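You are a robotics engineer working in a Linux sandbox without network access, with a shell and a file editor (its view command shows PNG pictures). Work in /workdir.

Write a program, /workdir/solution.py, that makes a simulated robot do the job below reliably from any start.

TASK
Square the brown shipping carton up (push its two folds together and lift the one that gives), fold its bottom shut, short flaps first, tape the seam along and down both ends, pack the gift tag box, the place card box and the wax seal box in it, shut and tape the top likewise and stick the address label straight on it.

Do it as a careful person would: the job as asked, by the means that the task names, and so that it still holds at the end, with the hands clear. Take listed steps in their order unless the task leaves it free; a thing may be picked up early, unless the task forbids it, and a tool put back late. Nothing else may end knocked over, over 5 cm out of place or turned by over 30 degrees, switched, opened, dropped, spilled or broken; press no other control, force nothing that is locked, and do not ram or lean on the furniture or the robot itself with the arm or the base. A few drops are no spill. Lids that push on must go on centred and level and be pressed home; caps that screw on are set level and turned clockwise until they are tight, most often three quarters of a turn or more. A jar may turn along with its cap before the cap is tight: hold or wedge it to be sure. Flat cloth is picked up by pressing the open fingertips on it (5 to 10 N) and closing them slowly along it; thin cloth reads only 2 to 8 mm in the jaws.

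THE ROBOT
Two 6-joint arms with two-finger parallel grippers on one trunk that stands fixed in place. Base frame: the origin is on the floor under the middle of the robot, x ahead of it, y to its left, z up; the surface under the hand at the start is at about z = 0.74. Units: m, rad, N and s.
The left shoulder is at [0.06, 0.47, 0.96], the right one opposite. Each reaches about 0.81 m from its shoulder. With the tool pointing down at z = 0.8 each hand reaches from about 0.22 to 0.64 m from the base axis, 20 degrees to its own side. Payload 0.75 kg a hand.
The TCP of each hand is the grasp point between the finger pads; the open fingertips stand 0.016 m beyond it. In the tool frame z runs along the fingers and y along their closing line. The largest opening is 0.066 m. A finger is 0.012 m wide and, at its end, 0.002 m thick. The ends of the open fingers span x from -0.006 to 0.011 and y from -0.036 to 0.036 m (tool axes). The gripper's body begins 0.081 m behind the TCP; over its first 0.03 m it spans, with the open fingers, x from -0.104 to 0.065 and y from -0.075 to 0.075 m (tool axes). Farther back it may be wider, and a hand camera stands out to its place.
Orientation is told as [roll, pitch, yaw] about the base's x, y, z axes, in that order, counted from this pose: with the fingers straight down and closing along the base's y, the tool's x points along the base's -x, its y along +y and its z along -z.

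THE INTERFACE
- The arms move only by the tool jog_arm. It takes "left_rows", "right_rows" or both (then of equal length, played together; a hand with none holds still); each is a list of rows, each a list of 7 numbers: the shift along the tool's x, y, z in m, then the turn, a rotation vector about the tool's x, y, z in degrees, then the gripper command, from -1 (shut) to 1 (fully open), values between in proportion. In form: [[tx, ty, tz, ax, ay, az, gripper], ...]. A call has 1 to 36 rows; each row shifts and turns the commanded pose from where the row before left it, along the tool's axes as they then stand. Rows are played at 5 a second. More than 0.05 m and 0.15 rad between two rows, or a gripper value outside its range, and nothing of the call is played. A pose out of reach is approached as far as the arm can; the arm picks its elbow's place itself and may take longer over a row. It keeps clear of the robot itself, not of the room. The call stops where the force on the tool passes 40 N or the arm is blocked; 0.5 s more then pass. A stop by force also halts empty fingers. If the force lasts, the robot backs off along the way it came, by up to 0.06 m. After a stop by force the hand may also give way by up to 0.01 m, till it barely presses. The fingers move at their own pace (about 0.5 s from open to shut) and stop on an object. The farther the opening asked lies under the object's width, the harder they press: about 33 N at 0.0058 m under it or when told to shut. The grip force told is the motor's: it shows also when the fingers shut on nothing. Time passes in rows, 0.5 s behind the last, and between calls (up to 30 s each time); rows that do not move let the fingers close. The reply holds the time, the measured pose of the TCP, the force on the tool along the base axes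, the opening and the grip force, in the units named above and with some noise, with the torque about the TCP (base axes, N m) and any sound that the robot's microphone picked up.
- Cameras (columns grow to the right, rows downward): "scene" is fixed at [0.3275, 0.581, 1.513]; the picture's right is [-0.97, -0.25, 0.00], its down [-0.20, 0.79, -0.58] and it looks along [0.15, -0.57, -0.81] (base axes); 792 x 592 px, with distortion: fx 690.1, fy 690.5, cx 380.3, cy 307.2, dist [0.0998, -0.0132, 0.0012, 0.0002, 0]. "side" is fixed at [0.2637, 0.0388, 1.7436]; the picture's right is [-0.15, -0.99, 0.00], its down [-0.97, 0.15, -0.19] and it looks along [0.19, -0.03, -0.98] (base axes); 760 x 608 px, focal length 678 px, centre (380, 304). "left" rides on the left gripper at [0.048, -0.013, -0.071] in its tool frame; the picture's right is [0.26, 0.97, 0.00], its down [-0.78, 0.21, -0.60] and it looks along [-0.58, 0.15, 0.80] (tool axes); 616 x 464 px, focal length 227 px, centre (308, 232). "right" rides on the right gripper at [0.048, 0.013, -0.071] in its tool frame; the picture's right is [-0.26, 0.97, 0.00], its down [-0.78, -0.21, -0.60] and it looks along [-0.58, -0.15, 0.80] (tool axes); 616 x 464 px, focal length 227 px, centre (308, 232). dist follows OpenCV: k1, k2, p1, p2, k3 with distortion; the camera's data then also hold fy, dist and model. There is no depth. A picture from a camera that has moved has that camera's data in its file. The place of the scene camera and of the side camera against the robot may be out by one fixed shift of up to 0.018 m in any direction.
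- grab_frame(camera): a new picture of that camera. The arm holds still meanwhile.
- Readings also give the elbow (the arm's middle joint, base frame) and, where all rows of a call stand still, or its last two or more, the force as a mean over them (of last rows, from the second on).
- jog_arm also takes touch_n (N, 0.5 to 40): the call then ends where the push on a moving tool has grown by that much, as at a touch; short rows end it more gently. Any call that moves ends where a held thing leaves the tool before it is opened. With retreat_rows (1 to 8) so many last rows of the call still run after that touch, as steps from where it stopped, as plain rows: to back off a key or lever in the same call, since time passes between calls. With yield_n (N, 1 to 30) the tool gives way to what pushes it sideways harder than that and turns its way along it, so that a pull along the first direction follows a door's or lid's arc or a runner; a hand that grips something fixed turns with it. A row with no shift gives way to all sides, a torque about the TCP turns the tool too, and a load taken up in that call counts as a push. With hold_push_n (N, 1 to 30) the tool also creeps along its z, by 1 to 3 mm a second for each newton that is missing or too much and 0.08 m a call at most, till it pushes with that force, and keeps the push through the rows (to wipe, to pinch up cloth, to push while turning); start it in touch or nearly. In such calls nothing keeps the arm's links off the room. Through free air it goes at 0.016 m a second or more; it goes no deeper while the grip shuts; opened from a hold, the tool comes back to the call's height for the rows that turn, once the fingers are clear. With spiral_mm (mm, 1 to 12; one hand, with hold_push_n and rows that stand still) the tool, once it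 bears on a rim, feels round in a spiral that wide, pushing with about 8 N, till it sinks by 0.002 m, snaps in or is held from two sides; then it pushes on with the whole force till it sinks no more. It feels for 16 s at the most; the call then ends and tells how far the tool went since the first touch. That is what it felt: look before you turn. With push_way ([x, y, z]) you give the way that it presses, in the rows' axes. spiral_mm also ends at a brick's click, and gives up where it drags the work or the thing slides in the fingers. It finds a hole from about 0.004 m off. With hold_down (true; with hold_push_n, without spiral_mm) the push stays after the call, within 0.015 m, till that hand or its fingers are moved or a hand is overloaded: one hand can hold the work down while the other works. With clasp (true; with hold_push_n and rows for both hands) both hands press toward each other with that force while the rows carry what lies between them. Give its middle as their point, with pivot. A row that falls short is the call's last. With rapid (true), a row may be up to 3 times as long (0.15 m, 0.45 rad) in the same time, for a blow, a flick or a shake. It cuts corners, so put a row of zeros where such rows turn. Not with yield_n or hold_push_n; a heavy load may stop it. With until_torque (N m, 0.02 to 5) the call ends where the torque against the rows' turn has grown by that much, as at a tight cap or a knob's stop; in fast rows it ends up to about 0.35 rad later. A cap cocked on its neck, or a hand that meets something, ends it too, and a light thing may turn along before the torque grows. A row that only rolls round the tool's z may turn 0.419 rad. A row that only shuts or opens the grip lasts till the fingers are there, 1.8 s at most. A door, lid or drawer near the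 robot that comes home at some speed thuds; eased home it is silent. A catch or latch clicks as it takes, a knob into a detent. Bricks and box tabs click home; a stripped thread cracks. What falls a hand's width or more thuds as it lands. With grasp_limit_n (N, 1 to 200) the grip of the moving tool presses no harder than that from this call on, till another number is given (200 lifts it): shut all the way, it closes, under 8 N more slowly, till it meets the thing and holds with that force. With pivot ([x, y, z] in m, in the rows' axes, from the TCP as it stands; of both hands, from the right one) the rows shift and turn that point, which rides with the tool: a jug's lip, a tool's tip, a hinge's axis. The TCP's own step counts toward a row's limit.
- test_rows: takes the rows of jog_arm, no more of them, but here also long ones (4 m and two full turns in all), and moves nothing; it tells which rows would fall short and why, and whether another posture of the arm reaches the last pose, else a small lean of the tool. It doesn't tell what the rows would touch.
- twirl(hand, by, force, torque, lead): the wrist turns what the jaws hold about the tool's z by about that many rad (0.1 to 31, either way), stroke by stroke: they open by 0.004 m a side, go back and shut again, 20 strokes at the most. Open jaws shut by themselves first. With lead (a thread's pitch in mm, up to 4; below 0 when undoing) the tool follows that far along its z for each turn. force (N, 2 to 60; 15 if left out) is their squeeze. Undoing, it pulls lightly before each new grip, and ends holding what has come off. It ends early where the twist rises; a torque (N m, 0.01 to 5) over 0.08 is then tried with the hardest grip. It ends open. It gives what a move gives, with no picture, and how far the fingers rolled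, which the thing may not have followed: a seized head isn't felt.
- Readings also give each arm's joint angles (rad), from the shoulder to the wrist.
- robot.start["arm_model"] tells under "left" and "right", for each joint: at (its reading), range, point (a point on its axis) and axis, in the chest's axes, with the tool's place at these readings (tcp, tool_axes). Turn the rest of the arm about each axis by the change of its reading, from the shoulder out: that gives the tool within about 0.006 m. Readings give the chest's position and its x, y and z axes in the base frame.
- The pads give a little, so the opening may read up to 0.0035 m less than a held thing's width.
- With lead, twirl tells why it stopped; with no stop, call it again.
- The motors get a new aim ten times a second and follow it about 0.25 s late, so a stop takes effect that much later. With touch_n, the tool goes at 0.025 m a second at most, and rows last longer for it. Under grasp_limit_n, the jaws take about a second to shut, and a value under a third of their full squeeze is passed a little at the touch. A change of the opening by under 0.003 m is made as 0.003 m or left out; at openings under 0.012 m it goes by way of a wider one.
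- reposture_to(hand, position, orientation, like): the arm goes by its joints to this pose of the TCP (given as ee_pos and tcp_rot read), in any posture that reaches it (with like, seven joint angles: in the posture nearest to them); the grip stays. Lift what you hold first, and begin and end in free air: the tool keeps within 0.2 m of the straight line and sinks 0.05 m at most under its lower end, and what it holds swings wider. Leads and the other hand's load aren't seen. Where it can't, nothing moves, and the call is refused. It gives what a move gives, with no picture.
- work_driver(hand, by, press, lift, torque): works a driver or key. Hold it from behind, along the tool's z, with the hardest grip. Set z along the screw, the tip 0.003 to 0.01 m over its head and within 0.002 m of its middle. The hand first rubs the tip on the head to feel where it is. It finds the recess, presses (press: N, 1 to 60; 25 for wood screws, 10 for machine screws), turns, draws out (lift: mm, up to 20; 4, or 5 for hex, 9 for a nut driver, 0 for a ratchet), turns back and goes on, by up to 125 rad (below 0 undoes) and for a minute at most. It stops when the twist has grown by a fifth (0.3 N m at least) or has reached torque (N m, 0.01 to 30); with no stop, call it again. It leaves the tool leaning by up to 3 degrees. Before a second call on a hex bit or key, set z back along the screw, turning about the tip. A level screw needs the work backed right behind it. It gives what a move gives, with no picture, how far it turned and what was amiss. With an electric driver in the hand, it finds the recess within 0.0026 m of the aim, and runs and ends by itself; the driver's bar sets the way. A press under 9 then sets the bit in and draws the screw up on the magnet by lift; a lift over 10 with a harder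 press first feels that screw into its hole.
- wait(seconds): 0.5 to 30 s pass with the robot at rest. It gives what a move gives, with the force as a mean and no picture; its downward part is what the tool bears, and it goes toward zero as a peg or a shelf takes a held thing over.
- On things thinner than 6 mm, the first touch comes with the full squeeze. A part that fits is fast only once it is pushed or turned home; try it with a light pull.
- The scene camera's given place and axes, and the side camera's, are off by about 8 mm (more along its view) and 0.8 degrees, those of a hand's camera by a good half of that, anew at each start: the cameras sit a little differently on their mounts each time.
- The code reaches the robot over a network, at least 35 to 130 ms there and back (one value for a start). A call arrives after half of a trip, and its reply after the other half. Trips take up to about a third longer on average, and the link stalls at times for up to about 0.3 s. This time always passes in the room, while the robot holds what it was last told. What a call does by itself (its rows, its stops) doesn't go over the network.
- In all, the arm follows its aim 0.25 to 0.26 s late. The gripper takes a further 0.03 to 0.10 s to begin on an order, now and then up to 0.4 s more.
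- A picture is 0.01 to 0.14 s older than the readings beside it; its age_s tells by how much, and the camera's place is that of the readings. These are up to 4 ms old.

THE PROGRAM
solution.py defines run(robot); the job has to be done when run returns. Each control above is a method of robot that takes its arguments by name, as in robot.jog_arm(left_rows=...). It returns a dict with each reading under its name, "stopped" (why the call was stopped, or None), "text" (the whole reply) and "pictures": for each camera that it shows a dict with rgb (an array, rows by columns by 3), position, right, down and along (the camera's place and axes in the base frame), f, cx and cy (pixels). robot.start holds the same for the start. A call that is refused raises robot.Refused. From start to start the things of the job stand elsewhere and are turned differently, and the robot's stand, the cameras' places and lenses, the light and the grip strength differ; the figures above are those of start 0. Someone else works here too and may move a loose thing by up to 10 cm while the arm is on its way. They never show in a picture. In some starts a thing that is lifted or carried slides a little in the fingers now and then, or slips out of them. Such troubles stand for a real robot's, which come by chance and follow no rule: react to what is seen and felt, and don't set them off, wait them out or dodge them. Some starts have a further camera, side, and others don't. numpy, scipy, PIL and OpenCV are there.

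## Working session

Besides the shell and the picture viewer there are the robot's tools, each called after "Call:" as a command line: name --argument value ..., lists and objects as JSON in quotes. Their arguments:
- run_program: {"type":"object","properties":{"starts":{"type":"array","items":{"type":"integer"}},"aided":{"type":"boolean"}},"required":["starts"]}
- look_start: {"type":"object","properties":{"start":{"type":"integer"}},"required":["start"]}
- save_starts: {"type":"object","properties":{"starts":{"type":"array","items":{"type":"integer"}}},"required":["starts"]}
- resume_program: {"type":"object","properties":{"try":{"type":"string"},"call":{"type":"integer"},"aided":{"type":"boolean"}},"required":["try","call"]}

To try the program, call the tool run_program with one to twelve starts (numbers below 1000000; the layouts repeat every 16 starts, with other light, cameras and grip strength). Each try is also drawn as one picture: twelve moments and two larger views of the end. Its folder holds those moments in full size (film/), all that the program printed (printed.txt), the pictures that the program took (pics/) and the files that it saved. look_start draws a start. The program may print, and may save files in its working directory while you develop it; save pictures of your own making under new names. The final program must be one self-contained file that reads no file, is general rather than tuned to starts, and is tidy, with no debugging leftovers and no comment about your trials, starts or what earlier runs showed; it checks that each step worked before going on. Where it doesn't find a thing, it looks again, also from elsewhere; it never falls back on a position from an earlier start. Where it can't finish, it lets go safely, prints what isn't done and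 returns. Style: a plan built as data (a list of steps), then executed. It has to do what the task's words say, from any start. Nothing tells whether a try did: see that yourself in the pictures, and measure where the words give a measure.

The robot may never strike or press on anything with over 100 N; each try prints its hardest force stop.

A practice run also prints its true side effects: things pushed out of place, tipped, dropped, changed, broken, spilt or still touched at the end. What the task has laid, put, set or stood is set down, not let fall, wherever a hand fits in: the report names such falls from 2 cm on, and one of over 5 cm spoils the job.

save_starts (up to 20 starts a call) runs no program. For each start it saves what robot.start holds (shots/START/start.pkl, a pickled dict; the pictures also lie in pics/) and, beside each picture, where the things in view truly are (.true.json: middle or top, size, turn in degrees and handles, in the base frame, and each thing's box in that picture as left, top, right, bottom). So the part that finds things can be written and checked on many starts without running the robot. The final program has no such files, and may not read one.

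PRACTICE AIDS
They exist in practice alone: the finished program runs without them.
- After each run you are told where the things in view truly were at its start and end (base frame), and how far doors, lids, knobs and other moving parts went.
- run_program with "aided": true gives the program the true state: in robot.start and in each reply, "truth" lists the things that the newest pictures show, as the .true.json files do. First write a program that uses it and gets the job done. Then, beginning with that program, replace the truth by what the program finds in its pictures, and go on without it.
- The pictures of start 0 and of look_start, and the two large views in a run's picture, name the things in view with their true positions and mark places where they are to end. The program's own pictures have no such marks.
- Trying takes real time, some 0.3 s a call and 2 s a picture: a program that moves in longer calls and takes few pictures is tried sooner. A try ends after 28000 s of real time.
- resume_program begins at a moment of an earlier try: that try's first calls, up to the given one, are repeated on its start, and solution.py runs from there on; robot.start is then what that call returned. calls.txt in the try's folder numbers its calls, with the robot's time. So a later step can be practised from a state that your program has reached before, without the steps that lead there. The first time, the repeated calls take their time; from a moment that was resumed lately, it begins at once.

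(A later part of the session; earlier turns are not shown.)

```bash
cd /workdir; ls; wc -l src/*.py; diff -rq src bak/src_093; cat e.py; cat e_mix.py
```

```text
__pycache__
bak
calib.pkl
ct.py
dn.py
dr.sh
dry.py
e.py
e75.py
e83.py
e84.py
e87.py
e88.py
e89.py
e90.py
e91.py
e92.py
e_mix.py
e_ns.py
ed.py
ed1.py
ed2.py
ed3.py
ev
fitarm.py
fold.py
fr.py
full.py
gf.py
gh.py
gn.py
grid.py
gt.py
gtl.py
kl.py
kl2.py
kl3.py
kl4.py
last
lb.py
lg.py
lib.py
lo.py
lo2.py
lo3.py
lt.py
lw.py
mk
mkworlds.py
mont.py
offl.py
old
pb.py
pics
runs
sh.py
shots
shots.png
sl.py
solution.py
src
start0
t.py
t1.py
t2.py
t3.py
t_ed.py
tr.py
truthlib.py
v
v.png
worlds.pkl
worlds16.pkl
   145 src/a_geo.py
   196 src/b_vis.py
   311 src/c_rig.py
   341 src/d_models.py
    37 src/e_shapes.py
   281 src/f_cell.py
   104 src/g_site.py
   136 src/h_square.py
    95 src/i_turn.py
   122 src/j_pack.py
   140 src/k_fold.py
   191 src/l_tape.py
   101 src/m_label.py
    51 src/y_plan.py
   173 src/z_dev.py
  2424 total
Files src/l_tape.py and bak/src_093/l_tape.py differ
Files src/m_label.py and bak/src_093/m_label.py differ
def main(cell):
    trace_on(); runplan(cell,tries=3)
def main(cell):
    if int(abs(cell.robot.start['left_wrist_force'][0])*10+0.5)%3==0: cell.fixed.pop('side',None); print('NO SIDE')
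    trace_on(); runplan(cell,tries=3)
```

```bash
cd /workdir; cat src/h_square.py; cat src/y_plan.py
```

```text
# ---------------------------------------------------------------- squaring the carton up

SHEARS = (2, 20, 35, 50, 65, 85)
FIRST_BEND, LAST_BEND = 100, 136                        # the creases keep about 35 and 86 degrees of these


def on_ledge(carton, forward, height):
    """The shut fingertips before the flat carton, where its lowest flap stands out from under the others."""
    return tips_at(carton.level((0.025, forward - 0.13, height)), aim(slant(carton.w, 43), -carton.u))


def on_lower_flap(carton):
    """The open fingertips on the lowest flap of the slanted carton."""
    R = aim(slant(carton.w, 53), -EZ)
    return Pose(carton.level((0, -0.107, CARD)) - R @ vec(0.008, 0, 0.016), R)


def at_fold(carton, angle):
    """The corner of the shut fingertips at the right fold, with the right wall lifted so far."""
    R, t, radius = aim(slant(-carton.u, 14 + 0.8 * angle), carton.u), rad(angle), np.interp(angle, (20, 60), (0.148, 0.139))
    return Pose(carton.level((0.106 + radius * np.cos(t), -0.03, radius * np.sin(t) - 0.002)) - R @ vec(-0.001, 0, 0.016), R)


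def on_wall(carton, angle):
    """The shut fingertips on the right wall, lifted so far."""
    wall = carton.pose @ Pose(LENGTH / 2 * EX, rot(-rad(angle) * EY))
    return tips_at(wall((0.135, -0.028, -0.004)), aim(slant(-carton.u, min(60, 15 + 0.8 * angle)), carton.u))


def bending_costs(cell, carton, sites):
    pin = on_lower_flap(carton)
    hands = [(cell.left, pin), (cell.left, pin + (0.025 * EZ - 0.022 * carton.w)),
             (cell.right, on_wall(carton, LAST_BEND)), (cell.right, on_wall(carton, 35) + 0.04 * carton.u)]
    return site_costs(cell, carton.sheared(38), sites, hands + rolling_hands(cell, carton.sheared(86)), carton.sheared(LAST_BEND).blocks())


def lifting_costs(cell, carton, sites):
    hands = [(cell.left, on_ledge(carton, 0, 0.005)), (cell.right, at_fold(carton, 2) + 0.008 * carton.u),
             (cell.right, at_fold(carton, 45)), (cell.right, on_wall(carton, FIRST_BEND)),
             (cell.right, flap_holds(cell, carton.sheared(38))[cell.right][0])]
    return site_costs(cell, carton, sites, hands, carton.sheared(FIRST_BEND + 6).blocks())


def on_flat(carton, arm):
    """The open fingertips on the flat carton, near the fold on the hand's side."""
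    point = carton.level((0.085 - 0.125 * arm.side, -0.03, 0.007))
    return tips_at(point, aim(slant(outward(arm, point), 13), -outward(arm, point)))


def drag_flat(cell, carton, site):
    """Both hands press on the flat carton and draw it to a site."""
    ways = []
    for arm in (cell.left, cell.right):
        touch, arm.grip = on_flat(carton, arm), 0.5
        ways.append(Way(arm, [[touch + 0.09 * EZ, touch + 0.025 * EZ, touch + 0.003 * EZ, touch.pushing(-6 * EZ)]]))
    cell.approach("carton", *ways)
    cell.move({way.arm: way.path[2:] for way in ways}, 0.04)
    slide(cell, [cell.left, cell.right], cell.carton, site, 3, 0.04)
    cell.move({way.arm: [way.arm.goal + 0.002 * EZ, way.arm.goal + 0.08 * EZ] for way in ways}, 0.1)
    return cell.locate(site)


def pin_ledge(cell, rise):
    """The left fingertips go in over the lowest flap and press on it; if they bear on top of the others, they try lower."""
    arm, carton = cell.left, cell.carton
    for height in (0.0075, 0.006, 0.0045):
        cell.move({arm: on_ledge(carton, 0, height) + rise}, 0.03)
        cell.settle(arm)
        cell.move({arm: [on_ledge(carton, 0.016, height) + rise, (on_ledge(carton, 0.016, 0.005) + rise).pushing(1.5 * carton.w - 8 * EZ)]}, 0.02)
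        if arm.miss[2] < 0.004:
            return arm.goal
        cell.move({arm: [on_ledge(carton, forward, 0.017) + rise for forward in (0.016, -0.002)]}, 0.03)
    raise Trouble("the fingertips do not get onto the lowest flap")


def lift_fold(cell):
    """The left hand pins the lowest flap down; the right one pushes the right fold in, lifts it and bends the walls up."""
    left, right = cell.left, cell.right
    carton = cell.known("carton", *map(cell.carton.sheared, SHEARS))
    if carton.shear > rad(14):
        return
    site, gain = best_site(cell, carton, [lifting_costs, holding(*((arm, on_flat(carton, arm)) for arm in (left, right)))], [bending_costs])
    if gain > 0.8 * DETOUR:
        carton = drag_flat(cell, carton, site)
    left.grip = right.grip = -1.0

    def touches(carton):
        return {left: on_ledge(carton, -0.001, 0.002), right: at_fold(carton, 1.7) + 0.009 * carton.u}

    cell.approach("carton", *(Way(arm, [[touch + 0.1 * EZ, touch + 0.02 * EZ, touch]]) for arm, touch in touches(carton).items()))
    carton = cell.carton
    cell.move({arm: [touch + 0.004 * EZ, touch.pushing(-4 * EZ)] for arm, touch in touches(carton).items()}, 0.03)
    rise = {arm: np.clip(arm.miss[2], -0.004, 0.004) * EZ for arm in (left, right)}
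    cell.move({left: on_ledge(carton, 0, 0.006) + rise[left], right: touches(carton)[right] + (rise[right] + 0.002 * EZ)}, 0.03)
    pin = pin_ledge(cell, rise[left])

    def arc(carton, *angles):
        return [(at_fold(carton, angle) + rise[right]).pushing(-3 * carton.u) for angle in angles]

    cell.move({right: arc(carton, 2, 8, 18, 30)}, 0.04)
    lifted, support = cell.spot(cell.views(), [carton.sheared(28), carton], 0.03)
    if support >= SEEN and lifted.shear > rad(14):
        carton = lifted
        cell.move({right: arc(carton, 36, 48, 60) + [on_wall(carton, angle).pushing(-2 * carton.u) for angle in range(70, FIRST_BEND + 1, 10)]}, 0.07)
        cell.call("wait", seconds=1)
        cell.move({right: [on_wall(carton, angle) for angle in (85, 70, 55, 40)]}, 0.1)
    else:
        cell.move({right: eased(arc(carton, 18, 8, 2))}, 0.05)
    cell.move({left: [pin + 0.003 * EZ, pin + (0.025 * EZ - 0.014 * carton.w), pin + (0.12 * EZ - 0.03 * carton.w)],
               right: [right.goal, right.goal + (0.03 * carton.u + 0.02 * EZ), right.goal + (0.04 * carton.u + 0.12 * EZ)]}, 0.12)
    if cell.locate(*map(carton.sheared, (35, 50, 20, 2))).shear < rad(14):
        raise Trouble("the carton is still flat")


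def bend_square(cell):
    """The left hand holds the lower wall; the right one bends the others far over, so that they spring back to upright."""
    left, right = cell.left, cell.right
    lift_fold(cell)
    carton = cell.carton
    if carton.shear > rad(80):
        return
    carton = bring(cell, bending_costs)
    left.grip, right.grip = 1.0, -1.0
    u, w, pin = carton.u, carton.w, on_lower_flap(carton)
    arc = [on_wall(carton, angle).pushing(-2 * u) for angle in np.linspace(deg(carton.shear), LAST_BEND, 11)]
    back = [on_wall(carton, angle) for angle in (120, 105, 90, 78)]
    hold = Way(left, [[pin + (0.14 * EZ - 0.05 * w), pin + (0.025 * EZ - 0.022 * w), pin + 0.008 * EZ, pin, pin.pushing(-10 * EZ)]])
    bend = Way(right, [[arc[0] + (0.05 * u + 0.12 * EZ), arc[0] + 0.04 * u] + arc + back + [back[-1] + (0.06 * u + 0.1 * EZ)]])
    cell.approach("carton", hold, bend)
    cell.move({left: hold.path[2:]}, 0.05)
    cell.move({right: bend.path[2:-5]}, 0.1)
    cell.call("wait", seconds=8)
    cell.move({right: bend.path[-5:-1]}, 0.1)
    cell.move({left: hold.path[3::-1], right: bend.path[-1]}, 0.12)
    if cell.locate(*map(cell.carton.sheared, SHEARS[::-1])).shear < rad(76):
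        raise Trouble("the carton is not square")
# ---------------------------------------------------------------- the job

PLAN = [
    ("set the cameras and the arms against the mat", calibrate),
    ("find the things", survey),
    ("lift the flat carton's fold", lift_fold),
    ("square the carton up", bend_square),
    ("stand it with its bottom up", roll_up, "upturned"),
    ("fold the bottom's short flaps", fold_short_flaps),
    ("fold the bottom's long flaps", fold_long_flaps),
    ("tape the bottom", tape_seam),
    ("tip the carton over", tip_over),
    ("stand it upright", roll_up, "upright"),
    *((f"pack the {name}", pack, name) for name in BOXES),
    ("fold the top's short flaps", fold_short_flaps),
    ("fold the top's long flaps", fold_long_flaps),
    ("tape the top", tape_seam),
    ("take the address label", take_label),
    ("stick the label on", stick_label),
    ("see that the label lies straight", check_label),
]
TRIES = 4


def attempt(cell, text, step, *arguments):
    """Carries a step out, anew after any trouble. Returns whether it came off."""
    for _ in range(TRIES):
        try:
            step(cell, *arguments)
            return True
        except (Trouble, cell.robot.Refused) as trouble:
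            print(f"Trying to {text}: {trouble}")
            with suppress(Trouble, cell.robot.Refused):
                cell.recover()
    return False


def leave(cell):
    """Sets down what is still carried, and takes the hands clear."""
    for arm in cell.arms.values():
        if arm.carried in cell.things:
            put_back(cell, arm)
    if cell.things:
        cell.travel({arm: parked(arm) for arm in cell.arms.values()})


def run(robot):
    cell = Cell(robot)
    failed = next((k for k, step in enumerate(PLAN) if not attempt(cell, *step)), None)
    attempt(cell, "take the hands clear", leave)
    print("The job is done." if failed is None else "Not done: " + "; ".join(text for text, *_ in PLAN[failed:]) + ".")
```

```bash
cd /workdir; cat src/a_geo.py; cat src/c_rig.py
```

```text
from contextlib import suppress
from copy import copy
from itertools import product

import cv2
import numpy as np
from scipy.ndimage import map_coordinates
from scipy.optimize import least_squares
from scipy.spatial.transform import Rotation

# ---------------------------------------------------------------- geometry

EX, EY, EZ = np.eye(3)
TABLE = 0.74
rad, deg = np.radians, np.degrees
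norm = np.linalg.norm


class Trouble(Exception):
    """A step did not come off."""


def vec(*a):
    return np.array(a, float)


def unit(v):
    v = np.asarray(v, float)
    return v / norm(v)


def rot(v):
    """Rotation matrix of a rotation vector."""
    t = norm(v)
    if t < 1e-12:
        return np.eye(3)
    x, y, z = np.asarray(v) / t
    k = np.array([[0, -z, y], [z, 0, -x], [-y, x, 0]])
    return np.eye(3) + np.sin(t) * k + (1 - np.cos(t)) * k @ k


def rotvec(R):
    return Rotation.from_matrix(R).as_rotvec()


def wrap(a, period=2 * np.pi):
    return (a + period / 2) % period - period / 2


def heading(a):
    return vec(np.cos(a), np.sin(a), 0)


def aim(z, x):
    """Axes whose z is as given and whose x lies as near as it can to the given one."""
    z = unit(z)
    x = unit(x - z * (z @ np.asarray(x, float)))
    return np.column_stack([x, np.cross(z, x), z])


class Pose:
    """A place and axes; pose @ pose chains them, pose(points) maps points outward. The pose of a hand may also tell
    with what force the hand is to push there."""
    push = np.zeros(3)

    def __init__(self, p=(0, 0, 0), R=np.eye(3)):
        self.p, self.R = np.array(p, float), np.array(R, float)

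    def __matmul__(self, other):
        return Pose(self.p + self.R @ other.p, self.R @ other.R)

    def __call__(self, points):
        return np.asarray(points, float) @ self.R.T + self.p

    def __add__(self, shift):
        return Pose(self.p + shift, self.R)

    def inv(self):
        return Pose(-self.R.T @ self.p, self.R.T)

    def pushing(self, force):
        pose = Pose(self.p, self.R)
        pose.push = np.array(force, float)
        return pose

    def toward(self, other, t):
        pose = Pose(self.p + t * (other.p - self.p), self.R @ rot(t * rotvec(self.R.T @ other.R)))
        return pose.pushing(self.push + t * (other.push - self.push))

    def gap(self, other):
        return norm(other.p - self.p), norm(rotvec(self.R.T @ other.R))


# ---------------------------------------------------------------- the arms' kinematics

SIDE = {"left": 1, "right": -1}
Q_LOW = vec(-3.054, -1.815, 0.035, -3.054, -1.832, -3.054)
Q_HIGH = vec(3.054, 1.221, 3.106, 3.054, 2.199, 3.054)
UPPER, CRANK, FORE, HAND = np.hypot(0.3, 0.06), np.arctan2(0.06, 0.3), 0.3, 0.2
DOWN = np.diag([-1.0, 1.0, -1.0])
FLANGE = np.array([[0, 0, 1], [0, 1, 0], [-1, 0, 0.0]])
TIP = vec(0.004, 0, 0.016)


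def shoulder(hand):
    return vec(0.06, 0.47 * SIDE[hand], 0.96)


def chain(hand, q):
    """Points on the six joint axes, the axes and the pose of the TCP."""
    s, base = SIDE[hand], shoulder(hand)
    R1 = rot(-s * q[0] * EZ)
    elbow = base + R1 @ rot(q[1] * EY) @ vec(0.06, 0, 0.3)
    R3 = R1 @ rot((q[1] + q[2] - np.pi / 2) * EY)
    wrist = elbow + FORE * R3[:, 0]
    R4 = R3 @ rot(-s * q[3] * EX)
    R6 = R4 @ rot(q[4] * EY) @ rot(-s * q[5] * EX)
    axes = [-s * EZ, R1[:, 1], R1[:, 1], -s * R3[:, 0], R4[:, 1], -s * R6[:, 0]]
    points = [base, base, elbow, wrist, wrist, wrist]
    return np.array(points), np.array(axes), Pose(wrist + HAND * R6[:, 0], R6 @ FLANGE)


def forward(hand, q):
    return chain(hand, q)[2]


def solutions(hand, p, R):
    """The two elbow-up sets of joint angles for places and axes of the TCP; the arm is stretched for those out of reach."""
    s, w = SIDE[hand], p - HAND * R[..., 2] - shoulder(hand)
    bend = np.arccos(np.clip(((w * w).sum(-1) - UPPER ** 2 - FORE ** 2) / (2 * UPPER * FORE), -1, 1))
    turn = np.arctan2(w[..., 1], w[..., 0])
    upper = np.arctan2(np.hypot(w[..., 0], w[..., 1]), w[..., 2]) - np.arctan2(FORE * np.sin(bend), UPPER + FORE * np.cos(bend))
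    out, up = np.sin(upper + bend), np.cos(upper + bend)
    x, y, z = np.moveaxis(R @ FLANGE.T, (-2, -1), (0, 1))
    radial, across = x * np.cos(turn) + y * np.sin(turn), y * np.cos(turn) - x * np.sin(turn)
    along, over = radial * out + z * up, z * out - radial * up
    return np.array([np.stack([-s * turn, upper - CRANK, bend + CRANK, -s * np.arctan2(k * across[0], -k * over[0]),
                               k * np.arccos(np.clip(along[0], -1, 1)), -s * np.arctan2(k * along[1], k * along[2])], -1) for k in (1, -1)])


def inverse(hand, pose, near):
    """The joint angles for a pose, the nearest to `near` first; limits are not checked."""
    return sorted(solutions(hand, pose.p, pose.R), key=lambda q: np.abs(q - near)[3:].sum())


# ---------------------------------------------------------------- moving the arms

LAG = rad(vec(0.1, 0.8, 0.48, 0.25, 0.27, 0.2))         # how far friction keeps each joint behind its command
DROOP = rad(vec(0, 0.21, 0.3, 1.6, 1.6, 1.6))           # how far each joint sinks for 1 N m of the arm's own weight
GIVE = rad(vec(0.76, 0.18, 0.16, 0.85, 0.16, 3.0))      # how far each joint gives to 1 N m from outside
STRETCHED = vec(-9, -9, CRANK + 0.1, -9, -9, -9)
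ERROR_SPREAD = np.r_[rad(vec(0.8, 0.5, 0.5, 3, 2, 3)), 0.012, 0.012, 0.002, [0.0035] * 3, [rad(0.5)] * 3]


def read_pose(reply, hand):
    return Pose(reply[hand + "_ee_pos"], Rotation.from_euler("xyz", reply[hand + "_tcp_rot"]).as_matrix() @ DOWN)


def grip_for(opening):
    return float(np.clip((opening - 0.002) / 0.032 - 1, -1, 1))


def tips_at(point, R):
    """The pose of the TCP that puts the middle of the fingertips at a point."""
    return Pose(point - R @ TIP, R)


class Arm:
    """One arm: how its true pose differs from its readings, and what to command to reach a true pose."""

    def __init__(self, hand, start):
        self.hand, self.side = hand, SIDE[hand]
        self.error = np.zeros(15)                       # joint offsets, shift of the base, shift and turn of the camera
        self.sightings = []
        self.command = read_pose(start, hand)
        self.mount = self.command.inv() @ camera_pose(start["pictures"][hand])
        self.read(start)
        self.aim = self.q.copy()                        # the joint readings that the last row was meant to give
        self.trend, self.bias, self.adrift = np.zeros(6), np.zeros(6), False
        self.grip, self.push, self.point = 1.0, np.zeros(3), TIP
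        self.carried, self.hold, self.pinching = None, Pose(), False
        self.grasp = self.lifted = None                 # the hold and the pose with which the thing left the table
        self.held, self.load = [], (0.0, np.zeros(3))   # the blocks of what it carries; their mass and its place

    def read(self, reply):
        rough = np.delete(reply[self.hand + "_joint angles"], 2)
        self.q = inverse(self.hand, read_pose(reply, self.hand), rough)[0]
        self.opening = reply[self.hand + "_finger_gap"]
        self.force = vec(*reply[self.hand + "_wrist_force"])

    def true(self, q, error=None):
        error = self.error if error is None else error
        return forward(self.hand, q + error[:6]) + error[6:9]

    def eye(self, error=None):
        error = self.error if error is None else error
        return Pose(self.mount.p + error[9:12], rot(error[12:]) @ self.mount.R)

    @property
    def pose(self):
        return self.true(self.q)

    @property
    def goal(self):
        return self.true(self.aim).pushing(self.push)

    @property
    def miss(self):
        return self.pose(self.point) - self.goal(self.point)

    def postures(self, pose, near, margin=0.06):
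        """The joint readings that give a true pose, the nearest to `near` first."""
        found = [q - self.error[:6] for q in inverse(self.hand, pose + -self.error[6:9], near + self.error[:6])]
        return [q for q in found if (q > Q_LOW + margin).all() and (q < Q_HIGH - margin).all() and q[2] > CRANK + 0.15]

    def trace(self, path, q):
        """The joint readings along a path of true poses from q on, or None where the arm can't follow it."""
        track = [q]
        for pose in path:
            found = self.postures(pose, track[-1])
            if not found or np.abs(found[0] - track[-1]).max() > 1.5:
                return None
            track.append(found[0])
        return track[1:]

    def bend(self, path, point, slacks):
        """Smooth joint readings, clear of the joints' ends and of a straight wrist, that keep a point of the hand on a path
        of poses and let the hand's axes give way where they must; slacks are the matrices of how far they may turn.
        Returns them and the worst turn, as a multiple of the slack."""
        count, weights, best = len(path), np.linalg.inv(slacks), (None, np.inf)
        smooth = np.kron(np.diff(np.eye(count), axis=0), np.eye(6)) / 0.35
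        for q in inverse(self.hand, path[count // 2], self.aim):
            track, low, high = np.tile(q, (count, 1)), np.maximum(Q_LOW + 0.11, STRETCHED + 0.5), Q_HIGH - 0.2
            (low if q[4] > 0 else high)[4] = 0.2 * np.sign(q[4])
            for _ in range(30):
                outside = np.clip(track, low, high) - track
                normal = smooth.T @ smooth + np.diag(1e3 * (outside != 0).ravel() + 1.0)
                pull, misses = 1e3 * outside.ravel() - smooth.T @ smooth @ track.ravel(), []
                for k, (pose, weight) in enumerate(zip(path, weights)):
                    points, axes, tcp = chain(self.hand, track[k] + self.error[:6])
                    rates = np.vstack([np.cross(axes, tcp(point) - points).T / 0.001, weight @ axes.T])
                    misses.append(np.r_[(pose(point) - tcp(point) - self.error[6:9]) / 0.001, weight @ rotvec(pose.R @ tcp.R.T)])
                    normal[6 * k:6 * k + 6, 6 * k:6 * k + 6] += rates.T @ rates
                    pull[6 * k:6 * k + 6] += rates.T @ misses[-1]
                step = np.linalg.solve(normal, pull).reshape(count, 6)
                track = track + step / np.maximum(1, np.abs(step).max(1, keepdims=True) / 0.25)
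                if np.abs(step).max() < 0.004:
                    break
            best = min(best, (track, np.abs(misses).max()), key=lambda b: b[1])
        return best

    def ease(self, q):
        """How far, in rad, the arm is from its joints' ends, from full stretch and from a straight wrist."""
        ends = np.minimum(q - Q_LOW, Q_HIGH - q).min(-1)
        return np.min([ends, 0.6 * (q[..., 2] - CRANK - 0.1), np.abs(q[..., 4]), np.abs(q[..., 4] + self.error[4])], 0)

    def sag(self, q):
        """How far the joints give under the arm's own weight, the load and the push that is asked for."""
        points, axes, tcp = chain(self.hand, q)

        def torque(at, force, joints=6):
            return (np.cross(at - points, force) * axes).sum(1) * (np.arange(6) < joints)

        weight = -9.81 * EZ
        own = torque(points[2], 0.7 * weight, 2) + torque(points[3], 0.5 * weight, 3) + torque(tcp((-0.015, 0, -0.12)), 0.3 * weight)
        return DROOP * own + GIVE * (torque(tcp(self.load[1]), self.load[0] * weight) - torque(tcp(self.point), self.push)) + self.bias

    def ask(self, q):
        """What to command for the joints to come to rest at q."""
        self.trend = np.clip(self.trend + (q - self.aim) / rad(0.12), -1, 1)
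        return np.clip(q - self.sag(q) + LAG * self.trend, np.maximum(Q_LOW + 0.01, STRETCHED), Q_HIGH - 0.01)

    def row(self, q, push):
        self.push = push
        command = forward(self.hand, self.ask(q))
        step = self.command.inv() @ command
        shift, turn = step.p, rotvec(step.R)
        shift, turn = shift * min(1, 0.0495 / (norm(shift) + 1e-12)), turn * min(1, 0.149 / (norm(turn) + 1e-12))
        self.command, self.aim = self.command @ Pose(shift, rot(turn)), q
        return [float(x) for x in (*shift, *deg(turn), self.grip)]

    def calibrate(self, q, pose, information):
        """Takes in one sighting of the camera's true pose at the joint readings q."""
        floor = np.diag([0.0005 ** 2] * 3 + [0.002 ** 2] * 3)
        weight = np.linalg.cholesky(np.linalg.inv(np.linalg.inv(information) + floor)).T
        self.sightings.append((q, pose, weight))

        def misses(x):
            out = []
            for q, seen, weight in self.sightings:
                eye = self.true(q, x * ERROR_SPREAD) @ self.eye(x * ERROR_SPREAD)
                out.append(weight @ np.r_[seen.p - eye.p, rotvec(seen.R @ eye.R.T)])
            return np.concatenate(out)

        fit = least_squares(lambda x: np.r_[misses(x), x], self.error / ERROR_SPREAD, loss="soft_l1", f_scale=2.0)
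        self.error = fit.x * ERROR_SPREAD
        return np.abs(misses(fit.x)).max()


class Rig:
    """Both arms and all cameras, in the frame in which the mat lies where it was first seen."""

    def __init__(self, robot):
        self.robot, self.reply = robot, robot.start
        self.arms = {hand: Arm(hand, robot.start) for hand in SIDE}
        self.left, self.right = self.arms["left"], self.arms["right"]
        self.fixed = {name: camera_pose(p) for name, p in robot.start["pictures"].items() if name not in SIDE}
        self.white = {name: vec(5.45, 0, 0.02) for name in robot.start["pictures"]}
        self.mat = None

    def call(self, control, **arguments):
        self.reply = getattr(self.robot, control)(**arguments)
        for arm in self.arms.values():
            arm.read(self.reply)
        return self.reply

    def look(self, name):
        picture = self.robot.grab_frame(camera=name)["pictures"][name]
        if name in self.fixed:
            return View(name, picture, self.fixed[name], self.white[name])
        arm = self.arms[name]
        q = inverse(name, camera_pose(picture) @ arm.mount.inv(), arm.q)[0]
        view = View(name, picture, arm.true(q) @ arm.eye(), self.white[name])
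        view.q = q
        return view

    def play(self, tracks, **options):
        """Plays tracks ({arm: [(q, push), ...]}) together, a row for each entry."""
        count = max(len(track) for track in tracks.values())
        for first in range(0, count, 36):
            rows = {arm.hand + "_rows": [arm.row(*track[min(k, len(track) - 1)]) for k in range(first, min(count, first + 36))]
                    for arm, track in tracks.items()}
            reply = self.call("jog_arm", **rows, **options)
            if reply["stopped"] or "out of reach" in reply["text"]:
                for arm in tracks:
                    arm.aim, arm.push, arm.adrift = arm.q.copy(), np.zeros(3), True
                    arm.command = forward(arm.hand, arm.q if reply["stopped"] else arm.ask(arm.q))
                raise Trouble("a move was cut short: " + (reply["stopped"] or "out of reach"))

    def glide(self, tracks, speed=np.inf, **options):
        """Plays tracks together, with more rows between their entries where one would be too long or too fast."""
        fine = {arm: [] for arm in tracks}
        for k in range(max(len(track) for track in tracks.values())):
            ends = {arm: (fine[arm][-1] if k else (arm.aim, arm.push), track[min(k, len(track) - 1)]) for arm, track in tracks.items()}
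            marks = np.linspace(0, 1, 2 + int(max(np.abs(b[0] - a[0]).max() for a, b in ends.values()) / 0.1))
            rows = np.r_[0, np.cumsum(np.max([rows_needed(arm, a, b, marks, speed) for arm, (a, b) in ends.items()], 0) + 1e-6)]
            for t in np.interp(np.linspace(0, rows[-1], int(rows[-1] - 1e-3) + 2)[1:], rows, marks):
                for arm, (a, b) in ends.items():
                    fine[arm].append((a[0] + (b[0] - a[0]) * t, a[1] + (b[1] - a[1]) * t))
        self.play(fine, **options)

    def move(self, goals, speed=0.2, **options):
        """Straight lines through one or more true poses ({arm: pose or [pose, ...]}), the hands keeping pace."""
        goals = {arm: [arm.goal] + (goal if isinstance(goal, list) else [goal]) for arm, goal in goals.items()}
        paths = {arm: [] for arm in goals}
        for k in range(1, max(len(goal) for goal in goals.values())):
            ends = {arm: (goal[min(k - 1, len(goal) - 1)], goal[min(k, len(goal) - 1)]) for arm, goal in goals.items()}
            parts = max(1, *(int(np.ceil(max(d, a / 4) * 5 / speed - 1e-6)) for d, a in (p.gap(q) for p, q in ends.values())))
            for arm, (a, b) in ends.items():
                paths[arm] += [a.toward(b, (j + 1) / parts) for j in range(parts)]
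        tracks = {arm: arm.trace(path, arm.aim) for arm, path in paths.items()}
        if None in tracks.values():
            raise Trouble("a hand can't follow its path")
        self.glide({arm: list(zip(tracks[arm], (pose.push for pose in paths[arm]))) for arm in paths}, **options)

    def swing(self, routes):
        """Goes by the joints through free air ({arm: [q, ...]})."""
        self.glide({arm: [(q, np.zeros(3)) for q in route] for arm, route in routes.items()})

    def sync(self, arm, q):
        """Goes by the joints to q, and leaves the commanded pose known exactly."""
        arm.push = np.zeros(3)
        command = forward(arm.hand, arm.ask(q))
        try:
            self.call("reposture_to", hand=arm.hand, position=command.p.tolist(), like=np.insert(q, 2, 0).tolist(),
                      orientation=Rotation.from_matrix(command.R @ DOWN).as_euler("xyz").tolist())
            arm.command, arm.aim, arm.adrift = command, q, False
        except self.robot.Refused:
            self.swing({arm: [q]})

    def stay(self, arms, rows=1, **options):
        self.play({arm: [(arm.aim, arm.push)] * rows for arm in arms}, **options)

    def settle(self, *arms):
        """In free air: learns by how much the joints have missed their aim, and makes up for it."""
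        for arm in arms:
            miss = arm.q - arm.aim
            arm.bias += miss * np.where(miss * arm.trend < 0, 1.0, 0.7)
            arm.trend = np.where(np.abs(miss) > rad(0.15), -np.sign(miss), arm.trend)
        self.stay(arms)

    def grip(self, arm, opening, rows=3, **options):
        arm.grip = grip_for(opening)
        self.stay([arm], rows, **options)


def rows_needed(arm, a, b, marks, speed):
    """How many rows a straight move of the joints takes from mark to mark. Near full stretch the joints' friction reads
    as a great force, so the arm has to rise and fold slowly there."""
    qs, rows = a[0] + (b[0] - a[0]) * marks[:, None], []
    poses, step = [forward(arm.hand, q) for q in qs], qs[1] - qs[0]
    for q, here, there in zip(qs, poses, poses[1:]):
        distance, turn = here.gap(there)
        pace = max(norm(there(arm.point) - here(arm.point)), turn / 4) * 5 / speed
        folding = max(step[2], -2 * step[1]) / (0.01 * np.exp(max(0, q[2] + step[2] / 2 - 0.76) / 0.14))
        rows.append(max(distance / 0.044, turn / 0.135, pace, folding, np.abs(step).max() / 0.25, norm(b[1] - a[1]) * marks[1] / 5))
    return rows


# ---------------------------------------------------------------- calibration

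# camera's place from the mat's middle (y to the hand's own side), height over the table, and the wrist's roll
SIGHTINGS = [(-0.13, 0.22, 0.36, 0.6), (-0.04, 0.14, 0.27, 2.3), (-0.17, 0.05, 0.27, 1.2), (-0.2, 0.15, 0.24, -0.8),
             (-0.02, 0.25, 0.30, -1.9), (-0.12, 0.1, 0.33, -0.2), (-0.1, 0.2, 0.3, 1.7)]


def parked(arm):
    return vec(0.25, -0.45, 1.75, 0, 1.75, 0.25)


def gaze(arm, eye, target, roll):
    """Joint readings that put the hand's camera at `eye`, looking at `target`, with the wrist rolled about so."""
    poses = [Pose(eye, aim(target - eye, heading(a))) @ arm.eye().inv() for a in np.arange(0, 2 * np.pi, 0.2)]
    found = [q for pose in poses for q in arm.postures(pose, arm.aim, 0.15) if q[2] > 0.55 and q[4] > 0.25 and abs(q[3]) < 1.4]
    return min(found, key=lambda q: abs(q[5] - roll), default=None)


def calibrate(rig):
    for arm in rig.arms.values():
        rig.sync(arm, parked(arm))
    views = [rig.look(name) for name in rig.fixed]
    rig.mat = find_mat(views)
    if rig.mat is None:
        raise Trouble("the mat is not to be seen")
    for view in views:
        if align_to_mat(view, rig.mat, 0.012, 0.015, (25, 12, 6, 3, 2)) is not None:
            rig.fixed[view.name] = view.pose
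        rig.white[view.name] = table_white(view, rig.mat)
    for arm in rig.arms.values():
        for x, y, z, roll in SIGHTINGS:
            q = gaze(arm, rig.mat + vec(x, y * arm.side, z), rig.mat + vec(-0.02, 0.03 * arm.side, 0), roll)
            if q is None:
                continue
            rig.sync(arm, q)
            view = rig.look(arm.hand)
            information = align_to_mat(view, rig.mat, 0.02, 0.06, (45, 25, 12, 6, 3, 2))
            if information is not None and view.grid_marks > 50:
                rig.white[arm.hand] = table_white(view, rig.mat)
                worst = arm.calibrate(view.q, view.pose, information)
                if len(arm.sightings) >= 5 and worst < 4:
                    break
        rig.sync(arm, parked(arm))
        if len(arm.sightings) < 3:
            raise Trouble(f"the {arm.hand} hand's camera can't be set against the mat")
```

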